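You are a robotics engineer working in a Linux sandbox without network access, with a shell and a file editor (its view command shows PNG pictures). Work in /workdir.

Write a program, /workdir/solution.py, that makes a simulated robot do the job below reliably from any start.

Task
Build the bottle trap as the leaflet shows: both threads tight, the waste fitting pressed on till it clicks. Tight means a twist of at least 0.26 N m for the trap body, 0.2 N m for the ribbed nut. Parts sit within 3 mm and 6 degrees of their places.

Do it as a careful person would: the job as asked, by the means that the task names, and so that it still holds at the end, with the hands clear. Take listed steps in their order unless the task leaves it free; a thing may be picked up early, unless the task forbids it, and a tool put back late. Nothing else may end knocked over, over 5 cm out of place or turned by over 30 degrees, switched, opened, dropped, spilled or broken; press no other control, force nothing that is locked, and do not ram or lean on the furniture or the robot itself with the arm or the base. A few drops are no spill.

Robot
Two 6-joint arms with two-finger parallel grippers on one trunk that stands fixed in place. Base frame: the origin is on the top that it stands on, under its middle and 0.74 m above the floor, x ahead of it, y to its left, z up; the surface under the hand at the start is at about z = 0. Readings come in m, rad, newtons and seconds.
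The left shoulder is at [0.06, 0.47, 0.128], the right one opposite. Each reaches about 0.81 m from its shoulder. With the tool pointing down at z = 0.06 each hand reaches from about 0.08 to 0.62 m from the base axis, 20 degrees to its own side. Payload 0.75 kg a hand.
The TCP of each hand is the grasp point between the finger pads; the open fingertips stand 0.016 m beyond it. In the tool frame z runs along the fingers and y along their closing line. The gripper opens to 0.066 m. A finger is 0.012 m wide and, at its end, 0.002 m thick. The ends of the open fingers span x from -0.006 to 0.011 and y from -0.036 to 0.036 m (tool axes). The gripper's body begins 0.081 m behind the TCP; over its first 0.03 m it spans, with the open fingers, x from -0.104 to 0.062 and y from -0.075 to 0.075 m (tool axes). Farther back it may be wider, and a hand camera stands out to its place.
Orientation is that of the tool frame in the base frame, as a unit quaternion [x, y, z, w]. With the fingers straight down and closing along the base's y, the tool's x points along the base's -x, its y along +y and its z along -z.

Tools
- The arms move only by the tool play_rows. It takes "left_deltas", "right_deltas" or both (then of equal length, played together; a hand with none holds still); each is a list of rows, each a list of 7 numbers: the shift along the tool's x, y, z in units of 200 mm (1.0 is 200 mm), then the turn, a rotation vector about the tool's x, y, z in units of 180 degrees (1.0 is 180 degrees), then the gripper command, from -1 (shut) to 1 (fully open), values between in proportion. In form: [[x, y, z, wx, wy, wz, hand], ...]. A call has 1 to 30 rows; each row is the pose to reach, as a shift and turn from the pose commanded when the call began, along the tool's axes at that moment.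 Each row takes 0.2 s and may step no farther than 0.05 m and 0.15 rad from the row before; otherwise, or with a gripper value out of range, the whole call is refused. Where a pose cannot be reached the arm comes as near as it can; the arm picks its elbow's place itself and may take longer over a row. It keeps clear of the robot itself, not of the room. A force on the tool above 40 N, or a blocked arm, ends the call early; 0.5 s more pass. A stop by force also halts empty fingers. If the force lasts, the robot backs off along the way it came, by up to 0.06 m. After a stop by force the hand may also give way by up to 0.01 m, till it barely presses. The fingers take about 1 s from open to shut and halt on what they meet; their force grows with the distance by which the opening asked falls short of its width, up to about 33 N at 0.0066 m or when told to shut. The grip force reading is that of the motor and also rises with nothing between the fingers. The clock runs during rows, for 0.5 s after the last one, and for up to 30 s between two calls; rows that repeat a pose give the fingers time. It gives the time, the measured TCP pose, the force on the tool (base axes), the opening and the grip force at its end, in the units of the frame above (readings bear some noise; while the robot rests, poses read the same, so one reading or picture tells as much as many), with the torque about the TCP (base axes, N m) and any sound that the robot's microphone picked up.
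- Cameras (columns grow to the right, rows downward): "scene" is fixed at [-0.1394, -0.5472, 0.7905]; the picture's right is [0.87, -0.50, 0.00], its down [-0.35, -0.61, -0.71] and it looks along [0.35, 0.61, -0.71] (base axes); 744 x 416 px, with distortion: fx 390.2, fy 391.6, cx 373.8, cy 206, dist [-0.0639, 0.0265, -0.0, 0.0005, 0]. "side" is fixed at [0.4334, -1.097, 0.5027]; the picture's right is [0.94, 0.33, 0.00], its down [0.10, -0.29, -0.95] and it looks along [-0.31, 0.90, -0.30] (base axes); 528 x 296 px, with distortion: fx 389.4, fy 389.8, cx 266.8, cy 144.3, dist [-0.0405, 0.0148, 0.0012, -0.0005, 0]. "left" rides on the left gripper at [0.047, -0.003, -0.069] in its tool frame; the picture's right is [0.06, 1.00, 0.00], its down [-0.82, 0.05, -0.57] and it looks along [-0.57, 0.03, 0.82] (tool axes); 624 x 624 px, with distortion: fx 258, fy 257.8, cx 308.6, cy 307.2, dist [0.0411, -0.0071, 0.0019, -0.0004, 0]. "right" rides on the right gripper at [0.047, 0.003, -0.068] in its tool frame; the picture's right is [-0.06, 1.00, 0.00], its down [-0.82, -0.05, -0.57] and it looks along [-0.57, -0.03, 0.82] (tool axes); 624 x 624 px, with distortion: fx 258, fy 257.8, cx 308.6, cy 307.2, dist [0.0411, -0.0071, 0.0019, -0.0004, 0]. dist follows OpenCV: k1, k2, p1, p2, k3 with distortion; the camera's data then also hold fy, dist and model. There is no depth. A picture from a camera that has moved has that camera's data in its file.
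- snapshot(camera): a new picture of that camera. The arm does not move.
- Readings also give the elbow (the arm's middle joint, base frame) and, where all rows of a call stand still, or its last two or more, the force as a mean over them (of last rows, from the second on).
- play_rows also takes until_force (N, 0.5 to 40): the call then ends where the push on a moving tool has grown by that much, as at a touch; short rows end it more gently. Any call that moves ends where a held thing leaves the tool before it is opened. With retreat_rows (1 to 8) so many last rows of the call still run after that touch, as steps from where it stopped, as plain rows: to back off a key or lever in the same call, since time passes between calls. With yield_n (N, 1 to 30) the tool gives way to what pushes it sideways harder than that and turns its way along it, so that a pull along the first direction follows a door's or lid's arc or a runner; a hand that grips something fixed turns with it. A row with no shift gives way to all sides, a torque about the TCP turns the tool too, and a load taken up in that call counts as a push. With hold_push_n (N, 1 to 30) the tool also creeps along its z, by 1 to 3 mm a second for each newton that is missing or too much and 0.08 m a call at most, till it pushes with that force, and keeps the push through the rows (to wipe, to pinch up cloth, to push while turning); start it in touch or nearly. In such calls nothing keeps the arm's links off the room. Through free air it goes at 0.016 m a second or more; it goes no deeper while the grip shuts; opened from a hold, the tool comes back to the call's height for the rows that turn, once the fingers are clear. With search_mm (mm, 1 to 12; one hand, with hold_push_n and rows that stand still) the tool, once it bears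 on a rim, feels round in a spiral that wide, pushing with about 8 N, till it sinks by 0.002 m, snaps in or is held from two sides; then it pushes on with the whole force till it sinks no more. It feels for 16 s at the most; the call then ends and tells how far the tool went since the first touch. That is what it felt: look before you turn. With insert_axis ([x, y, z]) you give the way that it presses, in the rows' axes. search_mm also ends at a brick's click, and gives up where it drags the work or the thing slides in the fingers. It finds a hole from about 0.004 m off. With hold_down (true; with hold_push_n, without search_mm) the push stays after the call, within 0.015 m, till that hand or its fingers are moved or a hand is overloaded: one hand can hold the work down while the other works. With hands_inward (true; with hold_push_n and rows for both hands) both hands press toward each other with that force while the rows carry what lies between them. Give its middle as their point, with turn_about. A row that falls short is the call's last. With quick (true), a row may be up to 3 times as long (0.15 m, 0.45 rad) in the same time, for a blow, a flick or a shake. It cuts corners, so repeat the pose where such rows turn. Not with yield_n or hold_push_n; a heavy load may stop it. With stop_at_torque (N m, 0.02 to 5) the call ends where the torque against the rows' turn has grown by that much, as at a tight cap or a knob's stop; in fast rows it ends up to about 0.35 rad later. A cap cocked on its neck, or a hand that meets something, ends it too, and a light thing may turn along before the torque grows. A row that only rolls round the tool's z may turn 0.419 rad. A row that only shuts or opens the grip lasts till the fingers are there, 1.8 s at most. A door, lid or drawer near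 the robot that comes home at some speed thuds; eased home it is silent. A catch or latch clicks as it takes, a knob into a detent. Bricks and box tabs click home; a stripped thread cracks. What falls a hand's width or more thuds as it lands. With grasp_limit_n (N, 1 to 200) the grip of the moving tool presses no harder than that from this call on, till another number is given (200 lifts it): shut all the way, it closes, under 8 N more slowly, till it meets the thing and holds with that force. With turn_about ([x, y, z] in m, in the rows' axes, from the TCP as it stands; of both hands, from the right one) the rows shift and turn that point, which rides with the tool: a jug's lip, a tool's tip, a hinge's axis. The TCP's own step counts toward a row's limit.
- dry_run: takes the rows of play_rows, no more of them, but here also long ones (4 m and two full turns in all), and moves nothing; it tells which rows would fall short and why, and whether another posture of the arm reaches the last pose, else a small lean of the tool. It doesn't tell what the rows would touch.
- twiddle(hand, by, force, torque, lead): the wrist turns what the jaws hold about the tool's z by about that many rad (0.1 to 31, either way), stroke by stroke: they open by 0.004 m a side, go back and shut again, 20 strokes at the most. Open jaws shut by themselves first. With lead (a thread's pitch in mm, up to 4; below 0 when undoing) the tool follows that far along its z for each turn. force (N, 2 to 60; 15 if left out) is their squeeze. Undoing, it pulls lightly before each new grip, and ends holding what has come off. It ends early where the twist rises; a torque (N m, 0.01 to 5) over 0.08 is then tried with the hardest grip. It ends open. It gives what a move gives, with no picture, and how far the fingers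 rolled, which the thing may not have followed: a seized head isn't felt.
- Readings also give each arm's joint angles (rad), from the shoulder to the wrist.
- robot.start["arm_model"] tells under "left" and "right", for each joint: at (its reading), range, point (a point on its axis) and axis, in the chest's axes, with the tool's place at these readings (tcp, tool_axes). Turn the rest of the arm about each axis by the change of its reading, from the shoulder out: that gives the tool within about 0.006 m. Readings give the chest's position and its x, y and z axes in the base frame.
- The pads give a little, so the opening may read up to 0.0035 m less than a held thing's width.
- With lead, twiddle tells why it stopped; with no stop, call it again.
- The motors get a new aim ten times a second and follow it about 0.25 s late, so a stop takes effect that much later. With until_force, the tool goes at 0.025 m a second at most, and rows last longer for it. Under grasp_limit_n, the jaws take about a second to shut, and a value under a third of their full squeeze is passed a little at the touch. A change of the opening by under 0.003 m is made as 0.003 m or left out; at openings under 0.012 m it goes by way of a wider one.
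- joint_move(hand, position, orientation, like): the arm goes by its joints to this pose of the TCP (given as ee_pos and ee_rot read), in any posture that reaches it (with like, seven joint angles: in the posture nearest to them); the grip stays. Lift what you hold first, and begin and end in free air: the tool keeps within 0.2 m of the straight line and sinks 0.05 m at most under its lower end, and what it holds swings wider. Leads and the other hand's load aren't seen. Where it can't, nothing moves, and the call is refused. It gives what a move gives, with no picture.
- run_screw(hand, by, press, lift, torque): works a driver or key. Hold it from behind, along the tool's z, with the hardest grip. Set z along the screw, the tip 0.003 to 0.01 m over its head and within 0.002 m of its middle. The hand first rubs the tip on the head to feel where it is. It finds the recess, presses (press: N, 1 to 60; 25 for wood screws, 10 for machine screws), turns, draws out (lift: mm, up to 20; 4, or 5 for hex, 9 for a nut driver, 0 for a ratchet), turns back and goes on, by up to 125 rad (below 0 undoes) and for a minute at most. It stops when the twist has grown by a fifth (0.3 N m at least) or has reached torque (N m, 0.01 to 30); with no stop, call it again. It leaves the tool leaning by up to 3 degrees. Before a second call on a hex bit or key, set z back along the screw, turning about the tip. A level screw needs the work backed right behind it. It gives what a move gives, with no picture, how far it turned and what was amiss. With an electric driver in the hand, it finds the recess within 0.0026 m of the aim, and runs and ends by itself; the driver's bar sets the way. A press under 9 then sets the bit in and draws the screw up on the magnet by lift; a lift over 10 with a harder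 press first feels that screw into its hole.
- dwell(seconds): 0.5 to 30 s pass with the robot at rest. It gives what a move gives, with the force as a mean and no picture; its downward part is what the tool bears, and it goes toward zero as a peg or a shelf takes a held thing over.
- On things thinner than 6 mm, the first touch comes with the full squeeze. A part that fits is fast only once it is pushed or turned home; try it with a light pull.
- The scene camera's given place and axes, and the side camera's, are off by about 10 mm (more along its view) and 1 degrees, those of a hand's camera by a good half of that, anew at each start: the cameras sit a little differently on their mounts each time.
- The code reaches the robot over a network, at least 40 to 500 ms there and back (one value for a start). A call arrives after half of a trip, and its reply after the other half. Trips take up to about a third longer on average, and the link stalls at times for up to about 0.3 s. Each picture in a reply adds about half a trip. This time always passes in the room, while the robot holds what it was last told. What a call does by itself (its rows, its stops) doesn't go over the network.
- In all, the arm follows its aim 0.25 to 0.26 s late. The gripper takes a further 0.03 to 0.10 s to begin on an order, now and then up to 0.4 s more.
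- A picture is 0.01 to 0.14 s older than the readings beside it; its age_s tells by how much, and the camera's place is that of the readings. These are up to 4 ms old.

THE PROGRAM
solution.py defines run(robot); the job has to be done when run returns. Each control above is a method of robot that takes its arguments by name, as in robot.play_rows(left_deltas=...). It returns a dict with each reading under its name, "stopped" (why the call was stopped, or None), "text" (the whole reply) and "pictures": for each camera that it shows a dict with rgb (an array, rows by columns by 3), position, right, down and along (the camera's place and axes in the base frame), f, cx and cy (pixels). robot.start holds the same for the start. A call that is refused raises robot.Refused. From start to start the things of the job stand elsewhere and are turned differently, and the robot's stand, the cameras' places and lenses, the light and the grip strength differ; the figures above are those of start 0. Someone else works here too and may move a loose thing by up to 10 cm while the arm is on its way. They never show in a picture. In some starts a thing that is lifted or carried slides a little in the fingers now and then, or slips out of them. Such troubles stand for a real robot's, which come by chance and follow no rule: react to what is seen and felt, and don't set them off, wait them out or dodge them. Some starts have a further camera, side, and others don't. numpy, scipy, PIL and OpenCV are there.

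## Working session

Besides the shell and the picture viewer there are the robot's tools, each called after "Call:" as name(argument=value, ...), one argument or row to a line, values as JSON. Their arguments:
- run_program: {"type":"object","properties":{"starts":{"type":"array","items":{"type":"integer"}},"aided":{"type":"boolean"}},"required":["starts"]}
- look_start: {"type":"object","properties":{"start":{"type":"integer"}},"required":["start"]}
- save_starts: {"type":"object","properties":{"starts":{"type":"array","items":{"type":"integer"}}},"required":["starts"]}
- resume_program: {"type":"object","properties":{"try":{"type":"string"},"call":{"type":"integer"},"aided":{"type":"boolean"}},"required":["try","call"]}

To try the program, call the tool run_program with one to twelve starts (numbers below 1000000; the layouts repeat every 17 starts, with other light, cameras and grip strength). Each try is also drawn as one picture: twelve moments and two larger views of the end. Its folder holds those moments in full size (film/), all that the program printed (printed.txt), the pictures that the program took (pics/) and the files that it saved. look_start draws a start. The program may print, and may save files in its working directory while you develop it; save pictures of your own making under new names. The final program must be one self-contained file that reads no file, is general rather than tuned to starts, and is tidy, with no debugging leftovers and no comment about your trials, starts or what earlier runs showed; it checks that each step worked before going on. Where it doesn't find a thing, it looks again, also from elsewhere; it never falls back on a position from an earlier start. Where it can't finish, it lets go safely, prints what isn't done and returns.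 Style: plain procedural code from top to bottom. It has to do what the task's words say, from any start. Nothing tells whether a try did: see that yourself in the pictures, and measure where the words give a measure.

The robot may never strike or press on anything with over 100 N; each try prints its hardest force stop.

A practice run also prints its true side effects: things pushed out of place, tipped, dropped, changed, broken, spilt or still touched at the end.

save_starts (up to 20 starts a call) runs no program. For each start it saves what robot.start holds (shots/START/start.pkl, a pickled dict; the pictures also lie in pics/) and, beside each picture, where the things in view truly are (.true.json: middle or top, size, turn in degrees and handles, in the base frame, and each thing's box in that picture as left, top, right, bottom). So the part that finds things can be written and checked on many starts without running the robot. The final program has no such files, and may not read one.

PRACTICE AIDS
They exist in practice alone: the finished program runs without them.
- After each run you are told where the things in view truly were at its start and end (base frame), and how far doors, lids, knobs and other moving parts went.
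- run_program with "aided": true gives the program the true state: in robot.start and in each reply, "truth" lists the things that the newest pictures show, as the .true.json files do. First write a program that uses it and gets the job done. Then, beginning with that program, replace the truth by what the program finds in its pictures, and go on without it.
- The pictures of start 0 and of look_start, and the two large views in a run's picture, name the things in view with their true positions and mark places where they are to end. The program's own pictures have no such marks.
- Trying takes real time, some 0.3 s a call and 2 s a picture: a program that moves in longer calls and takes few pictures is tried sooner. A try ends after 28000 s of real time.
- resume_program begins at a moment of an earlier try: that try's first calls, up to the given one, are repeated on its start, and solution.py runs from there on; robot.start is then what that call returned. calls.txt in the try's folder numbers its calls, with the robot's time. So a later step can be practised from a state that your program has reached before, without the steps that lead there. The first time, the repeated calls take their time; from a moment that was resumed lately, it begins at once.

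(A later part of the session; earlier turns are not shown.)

View /workdir/pics/m0.png

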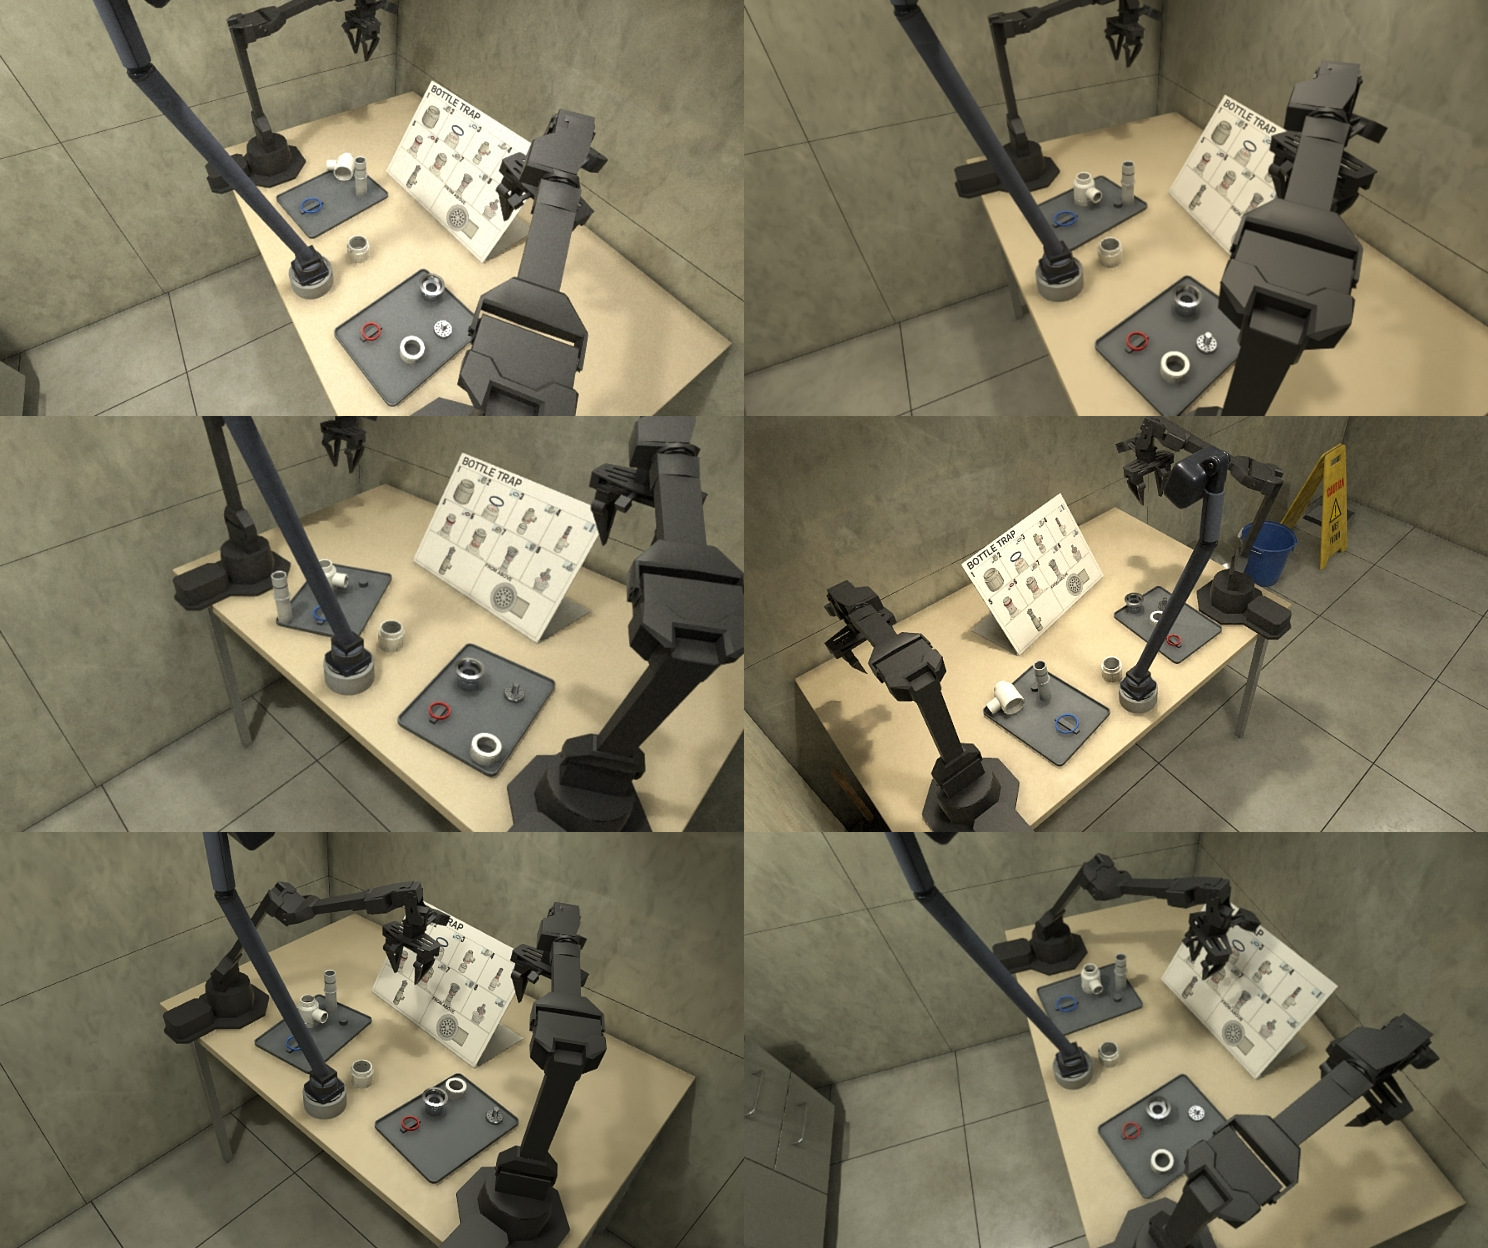

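View /workdir/pics/m1.png

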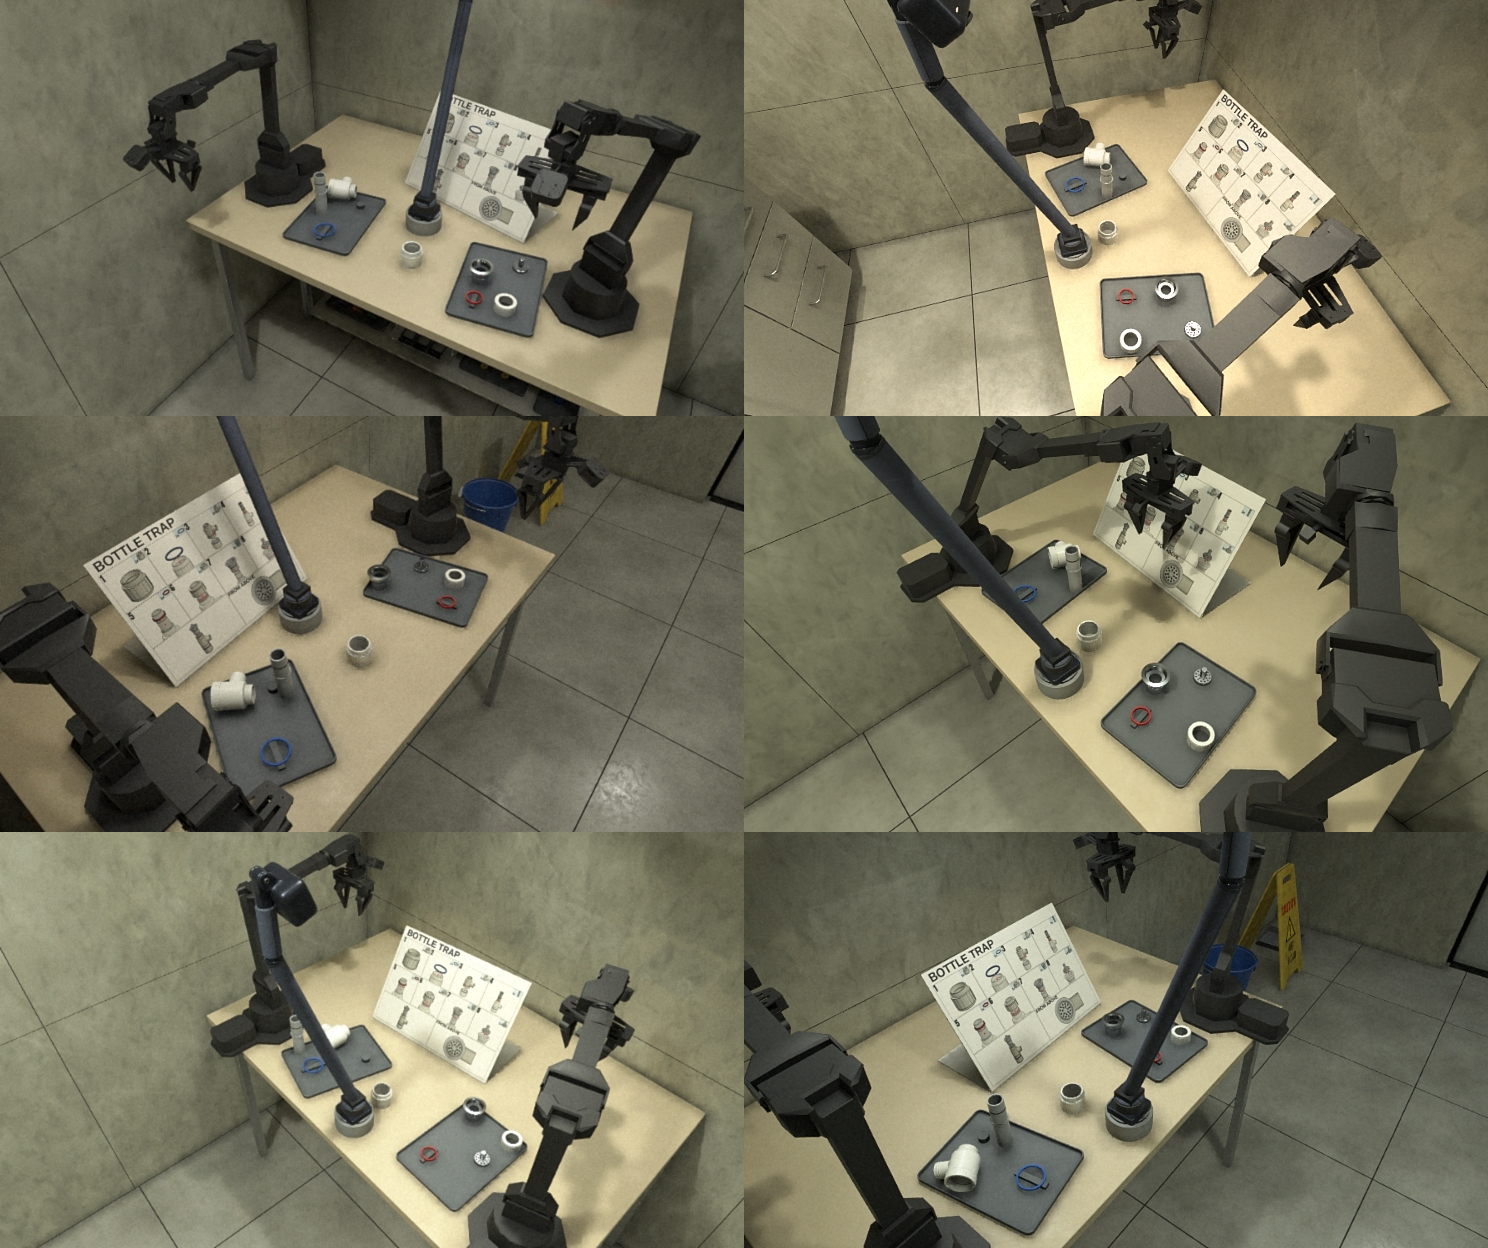

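View /workdir/pics/m2.png

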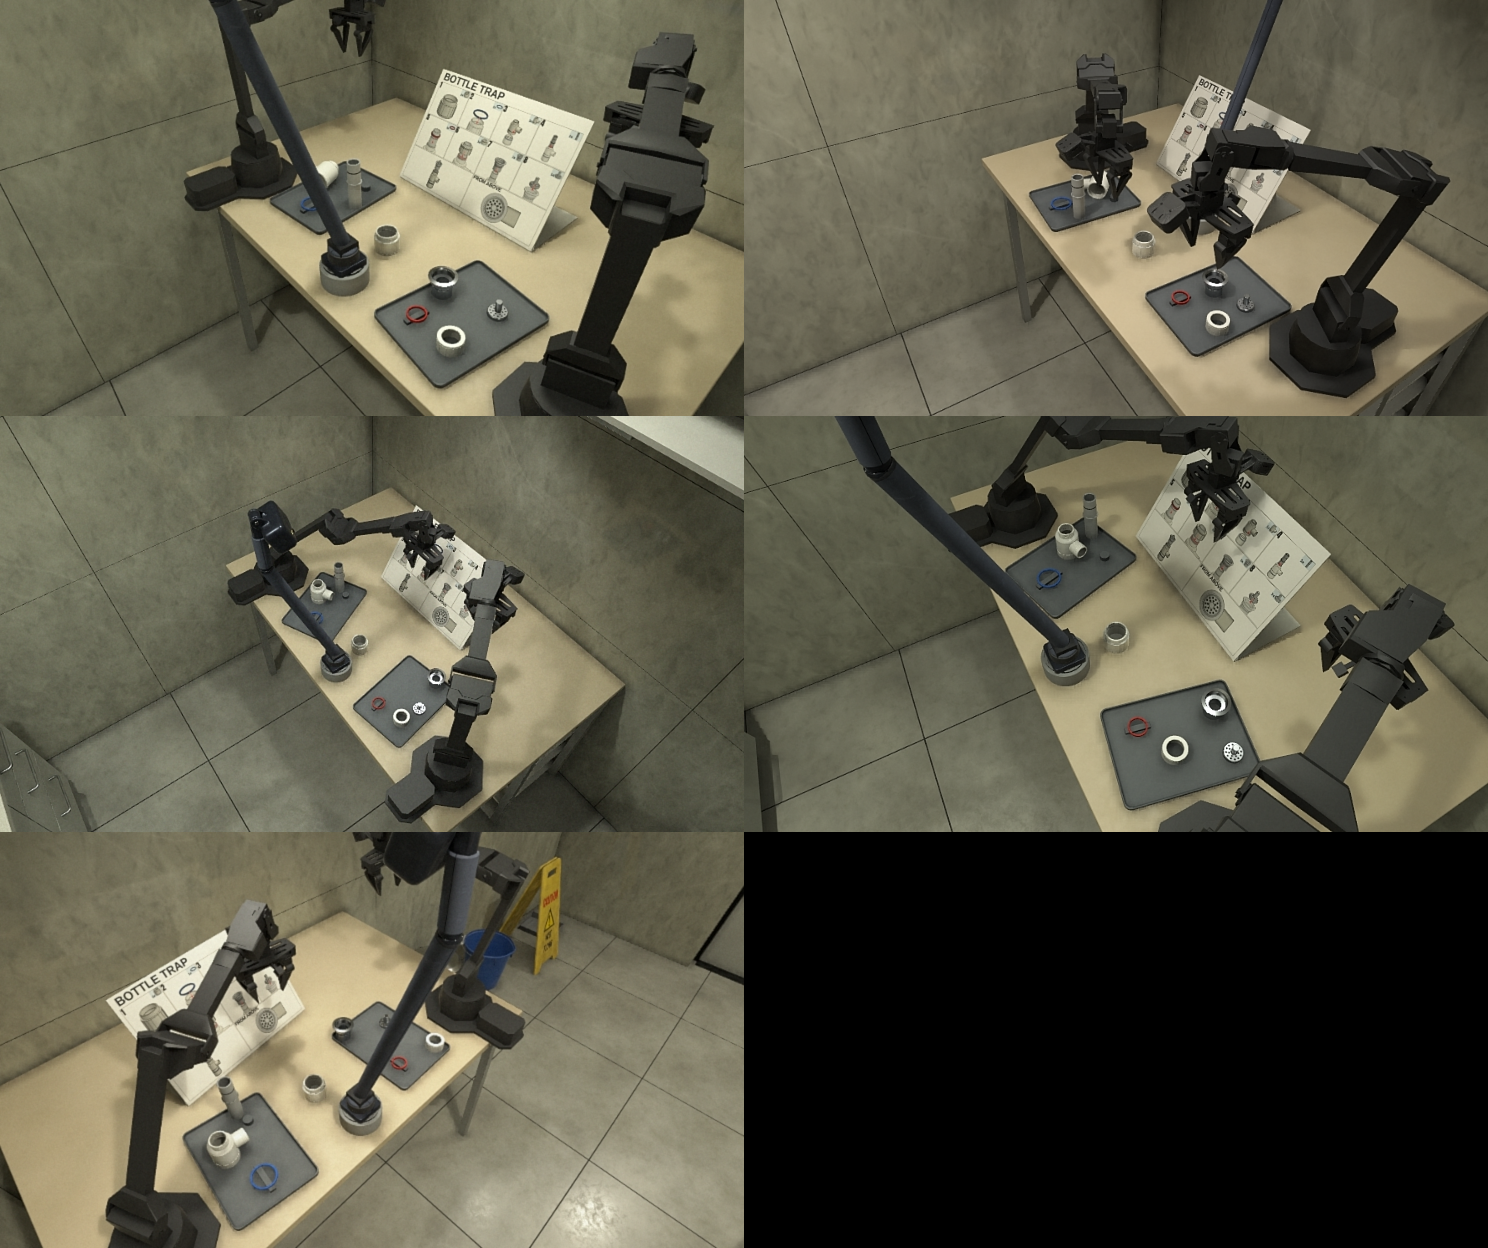

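```bash
mkdir -p /workdir/dev; cd /workdir; cat > dev/lib0.py <<'EOF'
import numpy as np, cv2, pickle, time
from scipy.spatial.transform import Rotation as Rot
S={}
def upd(r):
    S['r']=r
    return r
def pose(h):
    r=S['r']; return np.array(r[h+'_ee_pos']),Rot.from_quat(r[h+'_ee_rot']).as_matrix()
def down(yaw=0,pitch=0):
    R=np.array([[-1,0,0],[0,1,0],[0,0,-1.]])
    return Rot.from_euler('z',yaw,degrees=True).as_matrix()@Rot.from_euler('y',-pitch,degrees=True).as_matrix()@R
def move(robot,h,p,R,g,step=0.03,**kw):
    p0,R0=pose(h)
    d=R0.T@(np.array(p)-p0); w=Rot.from_matrix(R0.T@R).as_rotvec()
    n=int(max(np.linalg.norm(d)/step,np.linalg.norm(w)/0.12))+1
    if n>30: n=30
    rows=[list(d*k/n/0.2)+list(w*k/n/np.pi)+[g] for k in range(1,n+1)]
    r=upd(robot.play_rows(**{h+'_deltas':rows},**kw))
    p1,R1=pose(h)
    print('move',h,np.round(p,4),'err',np.round((p1-p)*1000,1),np.round(Rot.from_matrix(R1@R.T).as_rotvec(degrees=True),2),r['stopped'],list(r['pictures']),r[h+'_force'],r['clock'])
    return r
EOF
cat dev/lib0.py > solution.py; cat >> solution.py <<'EOF'
def run(robot):
    upd(robot.start)
    print(robot.start.keys(), robot.start.get('truth'))
    print([a for a in dir(robot)])
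    r=move(robot,'right',[0.25,-0.1,0.28],down(20,15),1)
    print(r['text']); print(r.keys())
    r=move(robot,'right',[0.30,0.05,0.22],down(4,25),1)
    r=robot.snapshot(camera='right'); print(r['text']); print(r.keys())
    for y,z,x in ((0.16,0.20,0.39),(0.06,0.2,0.39),(-0.05,0.2,0.39),(-0.05,0.13,0.35),(0.06,0.13,0.35),(0.16,0.13,0.35)):
        r=move(robot,'right',[x-0.005,y,z+0.0],down(4,30),1)
        r=robot.snapshot(camera='right')
EOF
```

```text
(no output)
```

Call:
run_program(
  starts=[0],
  aided=true,
)

```text
start 0: the program ran to its end; ended at 16 s after 15 calls; force stops 0; side effects: none; picture: runs/002_start0/film.png
truly, at the start (base frame, m): sediment cup middle [0.134, 0.016, 0.024], turned -98.0 degrees; sealing ring middle [0.096, 0.225, 0.014], turned -82.0 degrees; dip tube middle [0.245, 0.207, 0.067], turned -82.0 degrees; rubber washer middle [0.055, -0.188, 0.015], turned -82.0 degrees; waste strainer middle [0.192, -0.259, 0.021], turned -82.0 degrees; trap body middle [0.237, 0.322, 0.031], turned 144.0 degrees; ribbed nut middle [0.107, -0.266, 0.017], turned -85.0 degrees; waste fitting middle [0.221, -0.172, 0.027], turned 136.0 degrees; waste parts tray middle [0.131, -0.222, 0.007], turned -82.0 degrees; trap leaflet middle [0.467, 0.052, 0.133], turned -86.0 degrees; trap parts tray middle [0.165, 0.235, 0.009], turned -82.0 degrees
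truly, at the end (base frame, m): sediment cup middle [0.134, 0.016, 0.024], turned -98.0 degrees; sealing ring middle [0.096, 0.225, 0.014], turned -82.0 degrees; dip tube middle [0.245, 0.207, 0.067], turned -82.0 degrees; rubber washer middle [0.055, -0.188, 0.015], turned -82.0 degrees; waste strainer middle [0.192, -0.259, 0.021], turned -82.0 degrees; trap body middle [0.237, 0.322, 0.031], turned 144.0 degrees; ribbed nut middle [0.107, -0.266, 0.017], turned -85.0 degrees; waste fitting middle [0.221, -0.172, 0.027], turned 136.0 degrees; trap leaflet middle [0.467, 0.052, 0.133], turned -86.0 degrees; trap parts tray middle [0.165, 0.235, 0.009], turned -82.0 degrees; waste parts tray middle [0.131, -0.222, 0.007], turned -82.0 degrees
_', '__firstlineno__', '__format__', '__ge__', '__getattr__', '__getattribute__', '__getstate__', '__gt__', '__hash__', '__init__', '__init_subclass__', '__le__', '__lt__', '__module__', '__ne__', '__new__', '__reduce__', '__reduce_ex__', '__repr__', '__setattr__', '__sizeof__', '__static_attributes__', '__str__', '__subclasshook__', '__weakref__', '_answer', '_n', 'start']
move right [ 0.25 -0.1   0.28] err [-1.6 -4.3  0.7] [-0.76  0.05 -0.24] None [] [-4.8, -14.4, -9.3] 2.1
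clock: 2.1
left_ee_pos: [0.3972, 0.471, 0.2945]
left_ee_rot: [0.0, 1.0, 0.0, -0.005]
left_force: [5.1, 0.3, 5.8]
left_wrist_torque: [0.04, 0.38, 0.02]
left_grip_width: 0.0659
left_gripper_force: 0.1
left_joint angles: [-0.002, -0.044, 0.0, 1.4, -0.002, 1.798, -0.003]
left_elbow: [0.1059, 0.4699, 0.43]
right_ee_pos: [0.2484, -0.1043, 0.2807]
right_ee_rot: [-0.171, 0.977, 0.016, 0.127]
right_force: [-4.8, -14.4, -9.3]
right_wrist_torque: [-0.15, 0.18, 0.04]
right_grip_width: 0.0659
right_gripper_force: 0.2
right_joint angles: [1.19, 0.075, 0.0, 1.325, -0.197, 1.58, 0.827]
right_elbow: [0.0901, -0.3939, 0.4229]
right joints allow a turn about the tool's z of: [2.094, -3.84]
chest position: [0.0001, -0.0001, 0.1279]
chest axes: [[1.0, 0.0, 0.0], [0.0, 1.0, 0.0], [0.0, 0.0, 1.0]]
dict_keys(['stopped', 'text', 'clock', 'left_ee_pos', 'left_ee_rot', 'left_force', 'left_wrist_torque', 'left_grip_width', 'left_gripper_force', 'left_joint angles', 'left_elbow', 'right_ee_pos', 'right_ee_rot', 'right_force', 'right_wrist_torque', 'right_grip_width', 'right_gripper_force', 'right_joint angles', 'right_elbow', "right joints allow a turn about the tool's z of", 'chest position', 'chest axes', 'truth', 'pictures'])
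move right [0.3  0.05 0.22] err [1.9 3.9 4.4] [ 0.79 -0.18  0.4 ] None [] [-2.8, -11.2, -2.7] 4.3
taken
dict_keys(['stopped', 'text', 'taken', 'truth', 'pictures'])
move right [0.385 0.16  0.2  ] err [ -83.2 -105.7   21.3] [-0.02  4.9   0.32] None [] [-0.5, -6.4, -0.9] 5.9
move right [0.385 0.06  0.2  ] err [-77.4  -2.7  12.5] [-0.18  4.56  0.51] None [] [-0.4, 3.1, -0.1] 7.4
move right [ 0.385 -0.05   0.2  ] err [ 0.5  1.3 -9.3] [-0.86  0.65 -0.43] None [] [10.7, 20.8, 4.7] 9.7
move right [ 0.345 -0.05   0.13 ] err [ 3.5 -2.7  0.5] [-0.23 -0.06 -0.03] None [] [9.6, 18.9, -0.1] 11.6
move right [0.345 0.06  0.13 ] err [-0.4 -1.9 14.6] [ 0.97 -0.96  0.05] None [] [-9.4, -27.7, -6.8] 13.7
move right [0.345 0.16  0.13 ] err [  0.2 -71.3  18. ] [ 2.1  -1.39 -0.13] None [] [1.4, 0.8, 3.6] 15.7
```

```bash
cd /workdir; ls -R runs/002_start0; cat runs/002_start0/calls.txt; head -c 1500 runs/002_start0/printed.txt; cat runs/002_start0/pics/*right.json
```

```text
runs/002_start0:
calls.txt
film
film.png
pics
printed.txt
solution.py

runs/002_start0/film:
00_0s.png
01_0s.png
02_6s.png
03_6s.png
04_6s.png
05_6s.png
06_12s.png
07_12s.png
08_12s.png
09_12s.png
10_16s.png
11_16s.png

runs/002_start0/pics:
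000_left.json
000_left.png
000_right.json
000_right.png
000_scene.json
000_scene.png
000_side.json
000_side.png
003_right.json
003_right.png
006_right.json
006_right.png
008_right.json
008_right.png
010_right.json
010_right.png
013_right.json
013_right.png
015_right.json
015_right.png
017_right.json
017_right.png
1 2.1 s play_rows
2 4.3 s play_rows
3 4.7 s snapshot
4 5.9 s play_rows
5 6.2 s snapshot
6 7.4 s play_rows
7 7.7 s snapshot
8 9.7 s play_rows
9 10.0 s snapshot
10 11.6 s play_rows
11 11.9 s snapshot
12 13.7 s play_rows
13 14.1 s snapshot
14 15.7 s play_rows
15 16.0 s snapshot
dict_keys(['stopped', 'text', 'clock', 'left_ee_pos', 'left_ee_rot', 'left_force', 'left_wrist_torque', 'left_grip_width', 'left_gripper_force', 'left_joint angles', 'left_elbow', 'right_ee_pos', 'right_ee_rot', 'right_force', 'right_wrist_torque', 'right_grip_width', 'right_gripper_force', 'right_joint angles', 'right_elbow', 'chest position', 'chest axes', 'truth', 'pictures', 'arm_model']) [{'name': 'sediment cup', 'centre': [0.134, 0.016, 0.024], 'size': [0.056, 0.056, 0.048], 'yaw': -98.0, 'tilt': 0, 'foot_top_z': [0.0, 0.048]}, {'name': 'sealing ring', 'centre': [0.096, 0.225, 0.014], 'size': [0.057, 0.057, 0.004], 'yaw': -82.0, 'tilt': 0, 'foot_top_z': [0.012, 0.016]}, {'name': 'dip tube', 'centre': [0.245, 0.207, 0.067], 'size': [0.038, 0.038, 0.125], 'yaw': -82.0, 'tilt': 0, 'foot_top_z': [0.004, 0.129]}, {'name': 'rubber washer', 'centre': [0.055, -0.188, 0.015], 'size': [0.039, 0.039, 0.006], 'yaw': -82.0, 'tilt': 0, 'foot_top_z': [0.012, 0.018]}, {'name': 'waste strainer', 'centre': [0.192, -0.259, 0.021], 'size': [0.039, 0.039, 0.034], 'yaw': -82.0, 'tilt': 0, 'foot_top_z': [0.004, 0.038]}, {'name': 'trap body', 'centre': [0.237, 0.322, 0.031], 'size': [0.084, 0.057, 0.078], 'yaw':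 144.0, 'tilt': 91, 'foot_top_z': [0.0, 0.063]}, {'name': 'ribbed nut', 'centre': [0.107, -0.266, 0.017], 'size': [0.049, 0.049, 0.026], 'yaw': -85.0, 'tilt': 0, 'foot_top_z': [0.004, 0.03]}, {'name': 'waste fitting', 'centre': [0.221, -0.172, 0.027], 'size': [0.058, 0.058, 0.046], 'yaw{"position": [0.2581, -0.2835, 0.3689], "right": [0.0592, 0.9983, -0.0047], "down": [0.8205, -0.046, 0.5698], "along": [0.5685, -0.0376, -0.8218], "f": 258.0, "cx": 308.6, "cy": 307.2, "fy": 257.8, "dist": [0.0411, -0.0071, 0.0019, -0.0004, 0], "model": "radial", "age_s": 0.052}{"position": [0.2296, 0.0511, 0.2637], "right": [-0.0209, 0.9992, 0.0329], "down": [0.4988, -0.0181, 0.8666], "along": [0.8665, 0.0345, -0.498], "f": 258.0, "cx": 308.6, "cy": 307.2, "fy": 257.8, "dist": [0.0411, -0.0071, 0.0019, -0.0004, 0], "model": "radial", "age_s": 0.031}{"position": [0.2296, 0.0514, 0.2637], "right": [-0.0208, 0.9992, 0.0344], "down": [0.4981, -0.0195, 0.8669], "along": [0.8669, 0.0351, -0.4973], "f": 258.0, "cx": 308.6, "cy": 307.2, "fy": 257.8, "dist": [0.0411, -0.0071, 0.0019, -0.0004, 0], "model": "radial", "age_s": 0.038}{"position": [0.2352, 0.0545, 0.2523], "right": [-0.0272, 0.9993, 0.0231], "down": [0.4928, -0.0067, 0.8702], "along": [0.8697, 0.035, -0.4923], "f": 258.0, "cx": 308.6, "cy": 307.2, "fy": 257.8, "dist": [0.0411, -0.0071, 0.0019, -0.0004, 0], "model": "radial", "age_s": 0.041}{"position": [0.3107, -0.0506, 0.227], "right": [-0.0127, 0.9998, 0.0159], "down": [0.432, -0.0089, 0.9018], "along": [0.9017, 0.0183, -0.4319], "f": 258.0, "cx": 308.6, "cy": 307.2, "fy": 257.8, "dist": [0.0411, -0.0071, 0.0019, -0.0004, 0], "model": "radial", "age_s": 0.048}{"position": [0.2727, -0.0553, 0.1662], "right": [-0.0188, 0.9994, 0.0282], "down": [0.421, -0.0176, 0.9069], "along": [0.9069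, 0.029, -0.4204], "f": 258.0, "cx": 308.6, "cy": 307.2, "fy": 257.8, "dist": [0.0411, -0.0071, 0.0019, -0.0004, 0], "model": "radial", "age_s": 0.051}{"position": [0.2688, 0.0561, 0.1789], "right": [-0.0191, 0.9986, 0.0492], "down": [0.4077, -0.0371, 0.9124], "along": [0.9129, 0.0374, -0.4063], "f": 258.0, "cx": 308.6, "cy": 307.2, "fy": 257.8, "dist": [0.0411, -0.0071, 0.0019, -0.0004, 0], "model": "radial", "age_s": 0.031}{"position": [0.2691, 0.0848, 0.1808], "right": [-0.0198, 0.9977, 0.0654], "down": [0.4015, -0.052, 0.9144], "along": [0.9157, 0.0444, -0.3994], "f": 258.0, "cx": 308.6, "cy": 307.2, "fy": 257.8, "dist": [0.0411, -0.0071, 0.0019, -0.0004, 0], "model": "radial", "age_s": 0.041}
```

View /workdir/runs/002_start0/film.png

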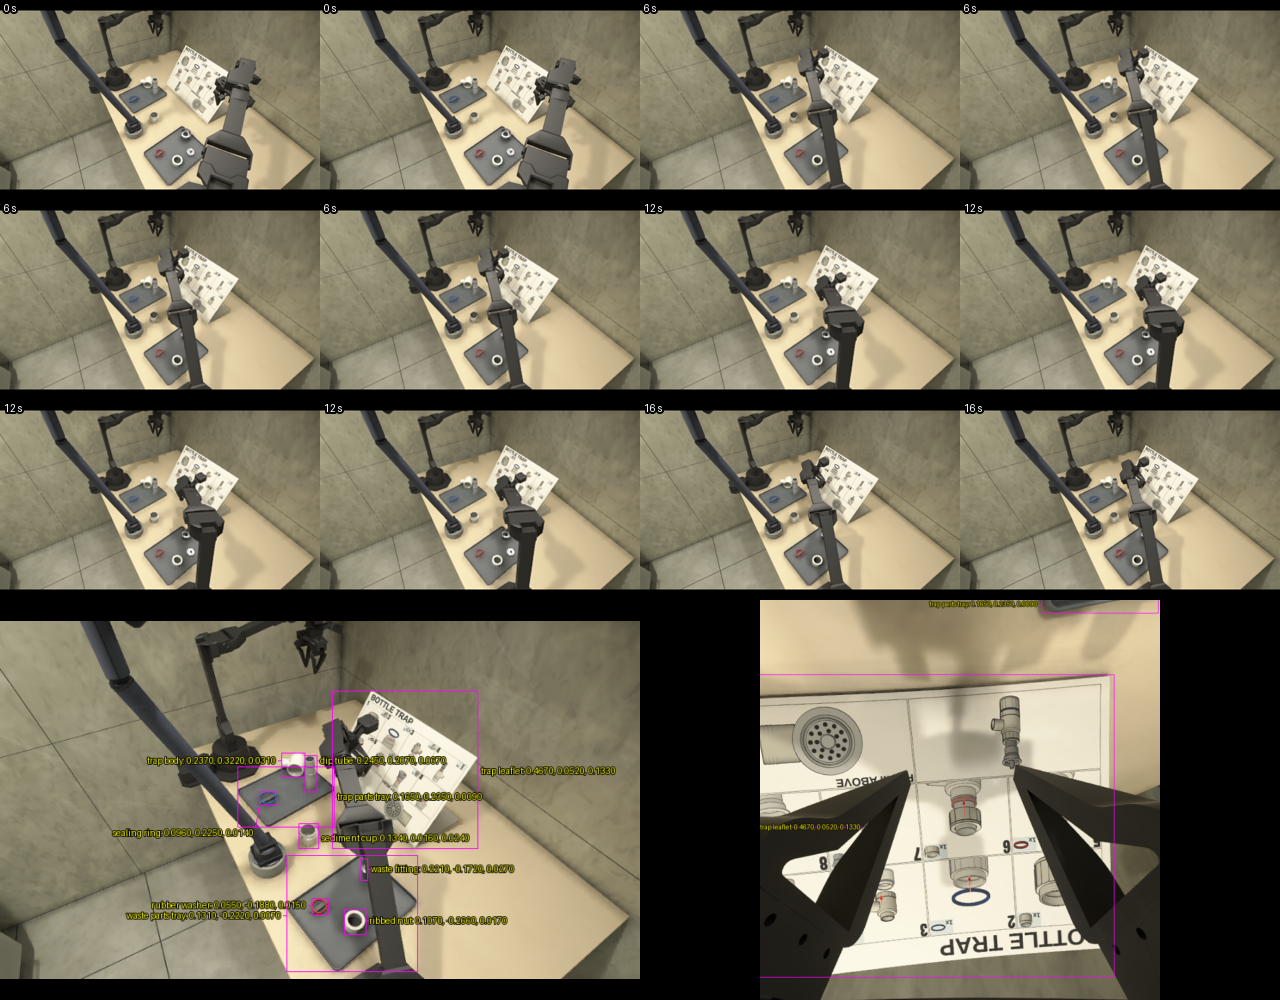

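```bash
cd /workdir; python3 -c "
from PIL import Image
n=['003','010','013','015']
W=Image.new('RGB',(1800,1800))
for j,k in enumerate(n):
    i=Image.open(f'runs/002_start0/pics/{k}_right.png').rotate(180).resize((900,900),Image.LANCZOS)
    W.paste(i,((j%2)*900,(j//2)*900))
W.save('pics/leaf.png')
"
```

```text
(no output)
```

View /workdir/pics/leaf.png

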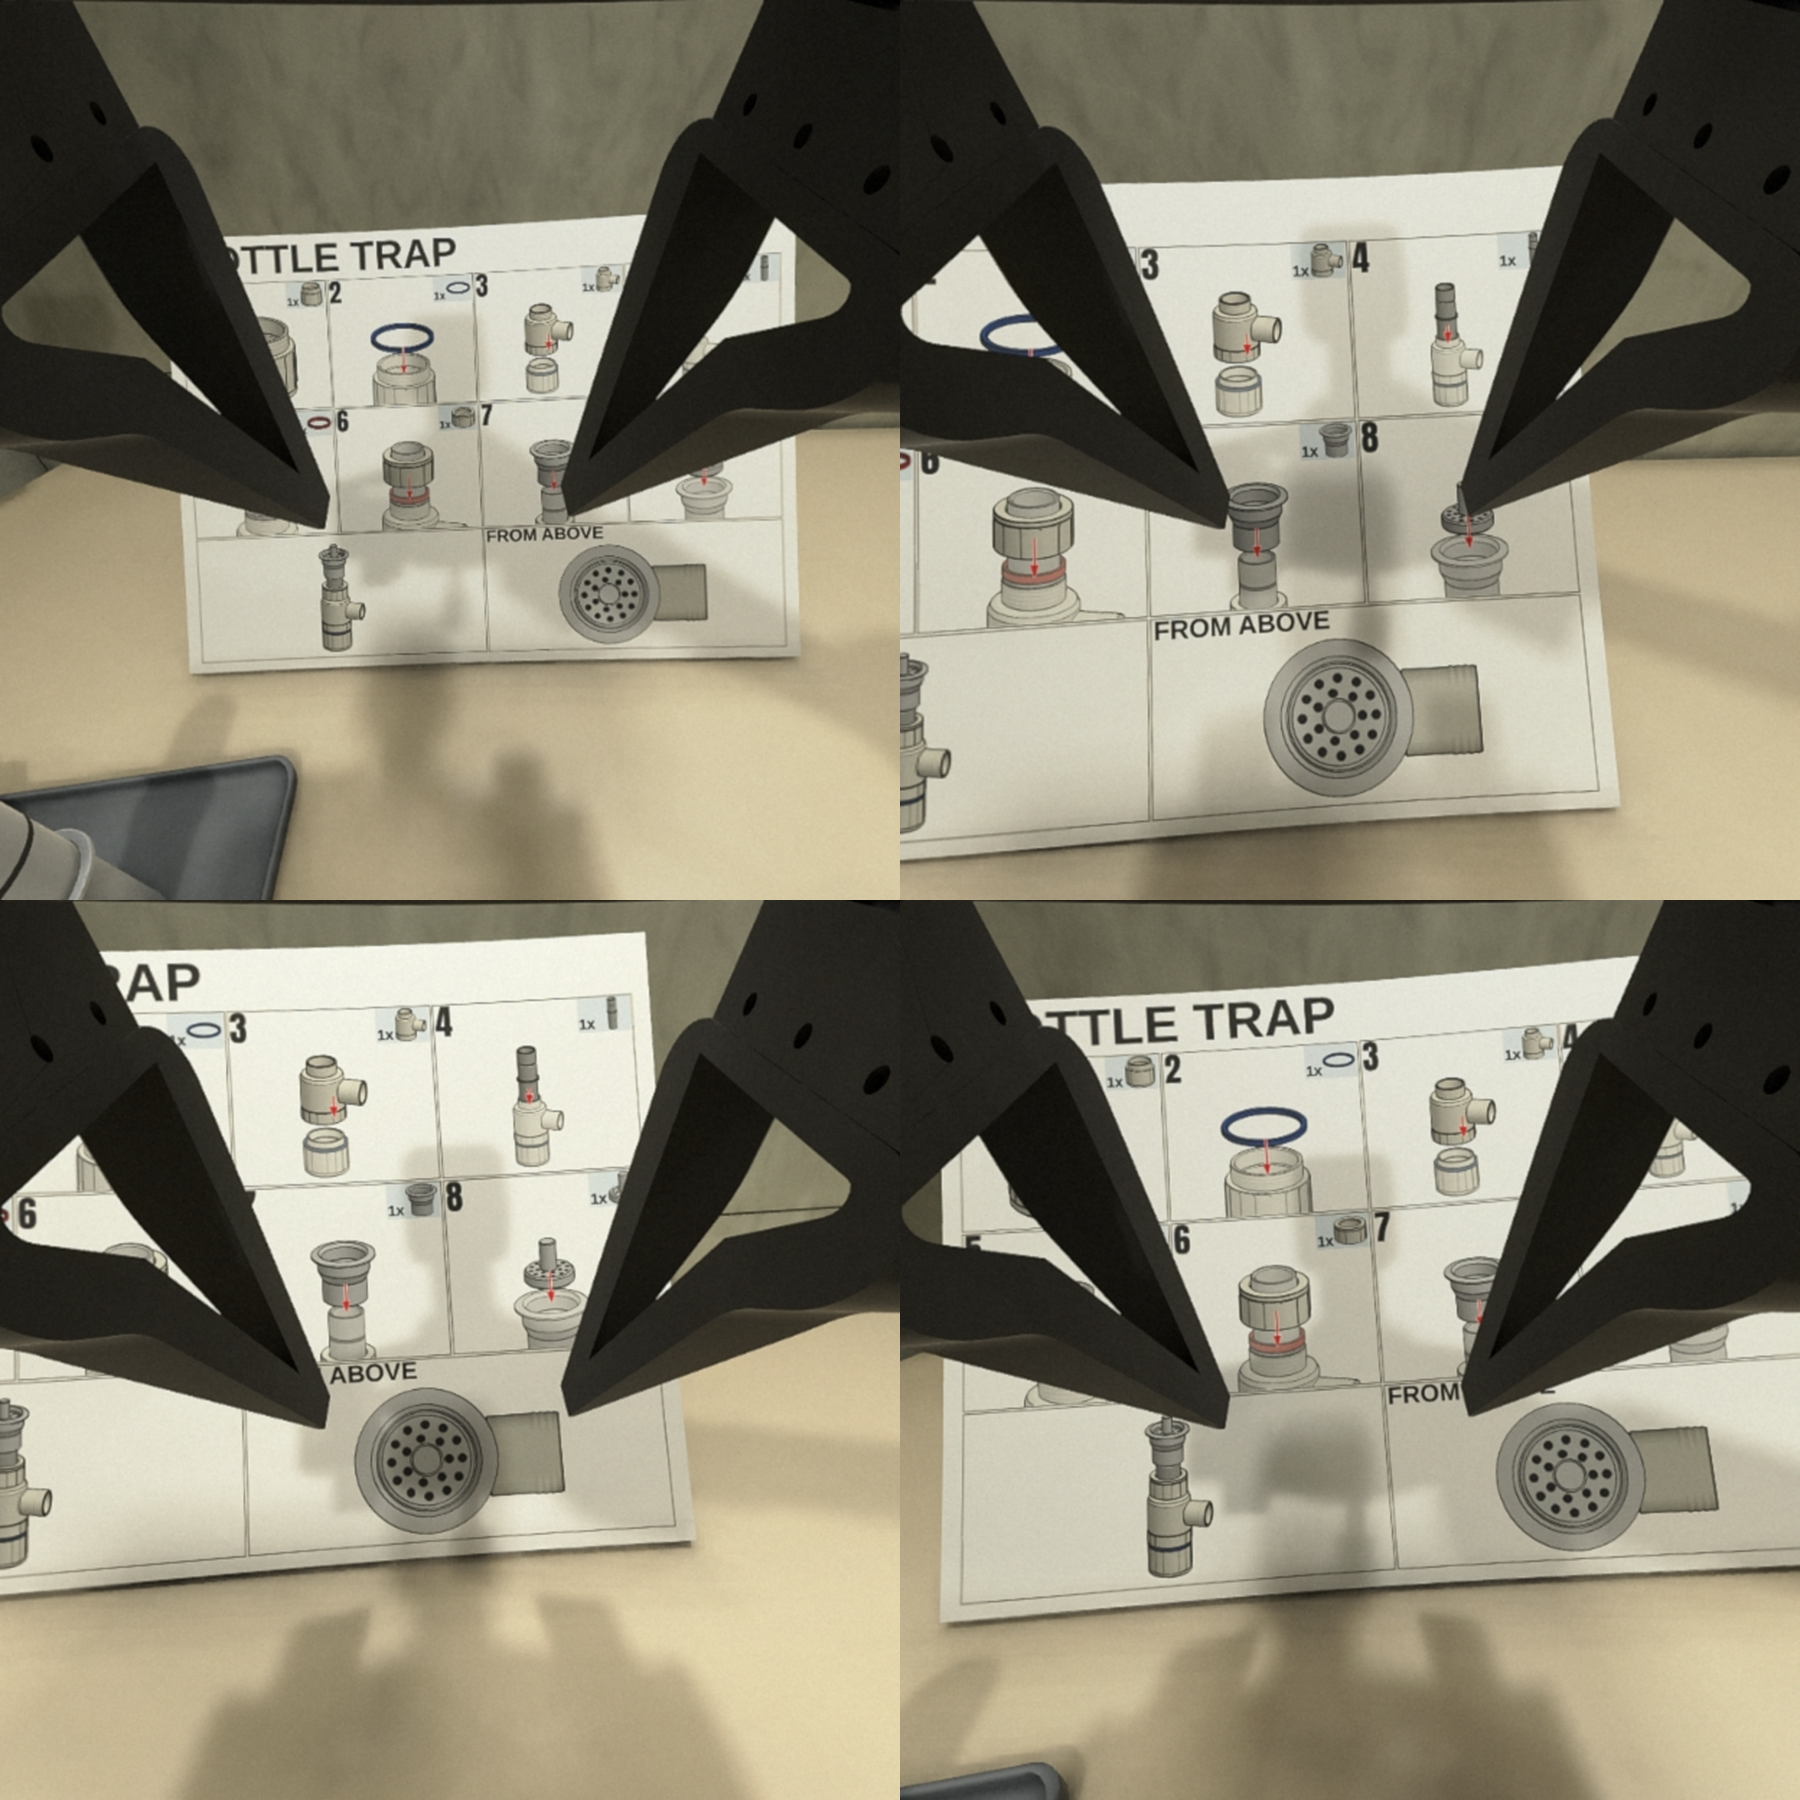

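```bash
cd /workdir; cat dev/lib0.py > solution.py; cat >> solution.py <<'EOF'
def goto(robot,h,p,R,g=1):
    move(robot,h,p,R,g)
    p1,R1=pose(h)
    if np.linalg.norm(p1-p)>0.004: move(robot,h,p,R,g)
def run(robot):
    upd(robot.start)
    T={t['name']:t for t in robot.start['truth']}
    sh={'left':np.array([0.06,0.47]),'right':np.array([0.06,-0.47])}
    n=0
    for h,names in (('right',['waste fitting','waste strainer','ribbed nut','rubber washer','sediment cup']),('left',['dip tube','trap body','sealing ring'])):
        for name in names:
            c=np.array(T[name]['centre']); top=T[name]['foot_top_z'][1]
            d=c[:2]-sh[h]; yaw=np.degrees(np.arctan2(d[1],d[0]))
            p,R=pose(h)
            goto(robot,h,[c[0],c[1],0.19],down(yaw,0))
            R=down(yaw,0)
            z=top+0.012 if name in ('waste fitting','waste strainer','ribbed nut','sediment cup','dip tube','trap body') else 0.045
            goto(robot,h,np.array([c[0],c[1],z+0.015]),R)
            r=robot.snapshot(camera=h); print(name,'pic')
            goto(robot,h,np.array([c[0],c[1],z+0.015])-R[:,0]*0.045,R)
            r=robot.snapshot(camera=h); print(name,'pic')
            goto(robot,h,[c[0],c[1],0.19],down(yaw,0))
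        if h=='right':
            goto(robot,h,[0.2,-0.2,0.2],down(60,0))
EOF
```

```text
(no output)
```

Call:
run_program(
  starts=[1],
  aided=true,
)

```text
start 1: the program ran to its end; ended at 91 s after 77 calls; force stops 0; side effects: none; picture: runs/003_start1/film.png
truly, at the start (base frame, m): sediment cup middle [0.13, 0.022, 0.024], turned -118.0 degrees; sealing ring middle [0.088, 0.196, 0.014], turned -75.0 degrees; dip tube middle [0.266, 0.191, 0.067], turned 166.0 degrees; rubber washer middle [0.072, -0.211, 0.015], turned -75.0 degrees; waste strainer middle [0.185, -0.273, 0.021], turned -108.0 degrees; trap body middle [0.173, 0.246, 0.043], turned -75.0 degrees; ribbed nut middle [0.103, -0.291, 0.017], turned -75.0 degrees; waste fitting middle [0.199, -0.183, 0.027], turned -75.0 degrees; waste parts tray middle [0.151, -0.237, 0.007], turned -75.0 degrees; trap leaflet middle [0.481, -0.027, 0.133], turned -92.0 degrees
truly, at the end (base frame, m): sediment cup middle [0.13, 0.022, 0.024], turned -118.0 degrees; sealing ring middle [0.088, 0.196, 0.014], turned -75.0 degrees; dip tube middle [0.266, 0.191, 0.067], turned 166.0 degrees; rubber washer middle [0.072, -0.211, 0.015], turned -75.0 degrees; waste strainer middle [0.185, -0.273, 0.021], turned -108.0 degrees; trap body middle [0.173, 0.246, 0.043], turned -75.0 degrees; ribbed nut middle [0.103, -0.291, 0.017], turned -75.0 degrees; waste fitting middle [0.199, -0.183, 0.027], turned -75.0 degrees; trap parts tray middle [0.156, 0.213, 0.009], turned -75.0 degrees; waste parts tray middle [0.151, -0.237, 0.007], turned -75.0 degrees; trap leaflet middle [0.481, -0.027, 0.133], turned -92.0 degrees
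 0.4 -1.9  5.2] [ 1.25 -0.34 -0.25] None [] [4.3, 4.0, 4.6] 58.2
move left [0.266 0.191 0.19 ] err [-1.3  4.  -0.9] [ 0.77 -0.    0.58] None [] [-7.9, 11.4, -4.1] 61.2
move left [0.266 0.191 0.19 ] err [ 0.4 -0.9 -0.3] [ 0.1  -0.31 -0.34] None [] [-7.8, 10.4, -4.0] 62.3
move left [0.266 0.191 0.156] err [ 1.7 -4.   5.4] [-0.51 -0.51 -0.44] None [] [0.0, -1.5, 6.8] 63.5
move left [0.266 0.191 0.156] err [-1.  -0.4 -1.2] [ 0.05  0.1  -0.19] None [] [1.0, -3.1, 6.1] 64.5
dip tube pic
move left [0.2927 0.1548 0.156 ] err [-1.5  2.8 -3.7] [0.26 0.26 0.17] None [] [-7.9, 10.3, -5.1] 66.1
move left [0.2927 0.1548 0.156 ] err [ 0.9  0.1 -0.6] [-0.1   0.05  0.22] None [] [-8.2, 11.1, -4.6] 67.1
dip tube pic
move left [0.266 0.191 0.19 ] err [ 5.  -4.4 -6.2] [0.57 0.61 0.22] None [] [10.1, -11.9, 0.9] 68.8
move left [0.266 0.191 0.19 ] err [-0.7  1.4 -0.3] [ 0.15  0.31 -0.03] None [] [11.2, -11.5, 3.6] 69.8
move left [0.173 0.246 0.19 ] err [ 0.1 -0.5  2.2] [-0.36 -0.59 -0.11] None [] [6.1, -10.5, 2.5] 71.4
move left [0.173 0.246 0.109] err [-2.4  1.9  7.8] [-0.8  -0.86 -0.37] None [] [-0.1, -0.8, 6.3] 72.8
move left [0.173 0.246 0.109] err [ 0.4  0.5 -1.2] [-0.22 -0.14  0.05] None [] [-1.4, -0.1, 7.2] 73.8
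trap body pic
move left [0.1933 0.2058 0.109 ] err [-1.9  2.3 -4.4] [0.46 0.53 0.05] None [] [-6.1, 10.3, -3.2] 75.5
move left [0.1933 0.2058 0.109 ] err [ 0.5 -0.9 -1.6] [0.18 0.29 0.05] None [] [-4.8, 9.4, -4.9] 76.5
trap body pic
move left [0.173 0.246 0.19 ] err [ 1.9 -2.  -7.6] [1.44 0.59 0.14] None [] [1.4, -0.7, -8.9] 78.5
move left [0.173 0.246 0.19 ] err [-0.3  0.2  2.1] [-0.28 -0.23  0.14] None [] [4.1, -4.1, -4.9] 79.5
move left [0.088 0.196 0.19 ] err [0.6 5.2 4.8] [-0.78 -0.53  0.24] None [] [-0.2, 11.4, -4.6] 81.1
move left [0.088 0.196 0.19 ] err [-0.4 -0.9  0.9] [-0.15 -0.33 -0.24] None [] [-1.3, 11.5, -4.9] 82.1
move left [0.088 0.196 0.06 ] err [-1.  -6.4  6.2] [-0.72 -0.28 -0.32] None [] [-0.4, -1.2, 7.6] 83.9
move left [0.088 0.196 0.06 ] err [-0.8  0.  -0.5] [-0.01  0.16  0.  ] None [] [-0.6, -1.2, 6.8] 84.9
sealing ring pic
move left [0.0926 0.1512 0.06  ] err [-0.1  4.7 -5.1] [0.4  0.1  0.17] None [] [-1.4, 11.7, -1.5] 86.6
move left [0.0926 0.1512 0.06  ] err [ 0.3 -0.3 -0.4] [0.4  0.1  0.17] None [] [-1.8, 11.6, -1.5] 87.6
sealing ring pic
move left [0.088 0.196 0.19 ] err [ 0.3 -1.9 -9. ] [ 1.3   0.07 -0.16] None [] [0.9, -1.0, -8.6] 89.8
move left [0.088 0.196 0.19 ] err [0.3 0.5 0.9] [-0.25  0.07 -0.16] None [] [-0.1, -2.5, -8.7] 90.8
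```

```bash
cd /workdir; ls runs/003_start1/pics/*.png; cat > dev/mont.py <<'EOF'
import sys
from PIL import Image, ImageDraw
def mont(files,out,cols=4,crop=None,size=None,rot=False):
    ims=[]
    for f in files:
        i=Image.open(f).convert('RGB') if isinstance(f,str) else Image.fromarray(f)
        if crop: i=i.crop(crop)
        if rot: i=i.rotate(180)
        if size: i=i.resize((size,int(size*i.size[1]/i.size[0])),Image.LANCZOS)
        if isinstance(f,str): ImageDraw.Draw(i).text((3,3),f.split('/')[-1],fill=(255,0,255))
        ims.append(i)
    w=max(i.size[0] for i in ims); h=max(i.size[1] for i in ims)
    rows=(len(ims)+cols-1)//cols
    W=Image.new('RGB',(w*cols,h*rows))
    for j,i in enumerate(ims): W.paste(i,((j%cols)*w,(j//cols)*h))
    W.save(out)
if __name__=='__main__':
    mont(sys.argv[4:],sys.argv[1],int(sys.argv[2]),size=int(sys.argv[3]))
EOF
python3 -c "
import sys,glob; sys.path.insert(0,'dev')
from mont import *
f=sorted(glob.glob('runs/003_start1/pics/*.png'))[4:]
mont(f[:8],'pics/a.png',4,crop=(130,40,490,440),size=480,rot=True)
mont(f[8:],'pics/b.png',4,crop=(130,40,490,440),size=480,rot=True)
"
```

```text
runs/003_start1/pics/000_left.png
runs/003_start1/pics/000_right.png
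runs/003_start1/pics/000_scene.png
runs/003_start1/pics/000_side.png
runs/003_start1/pics/005_right.png
runs/003_start1/pics/008_right.png
runs/003_start1/pics/017_right.png
runs/003_start1/pics/019_right.png
runs/003_start1/pics/026_right.png
runs/003_start1/pics/030_right.png
runs/003_start1/pics/038_right.png
runs/003_start1/pics/042_right.png
runs/003_start1/pics/049_right.png
runs/003_start1/pics/053_right.png
runs/003_start1/pics/064_left.png
runs/003_start1/pics/067_left.png
runs/003_start1/pics/075_left.png
runs/003_start1/pics/078_left.png
runs/003_start1/pics/087_left.png
runs/003_start1/pics/090_left.png
```

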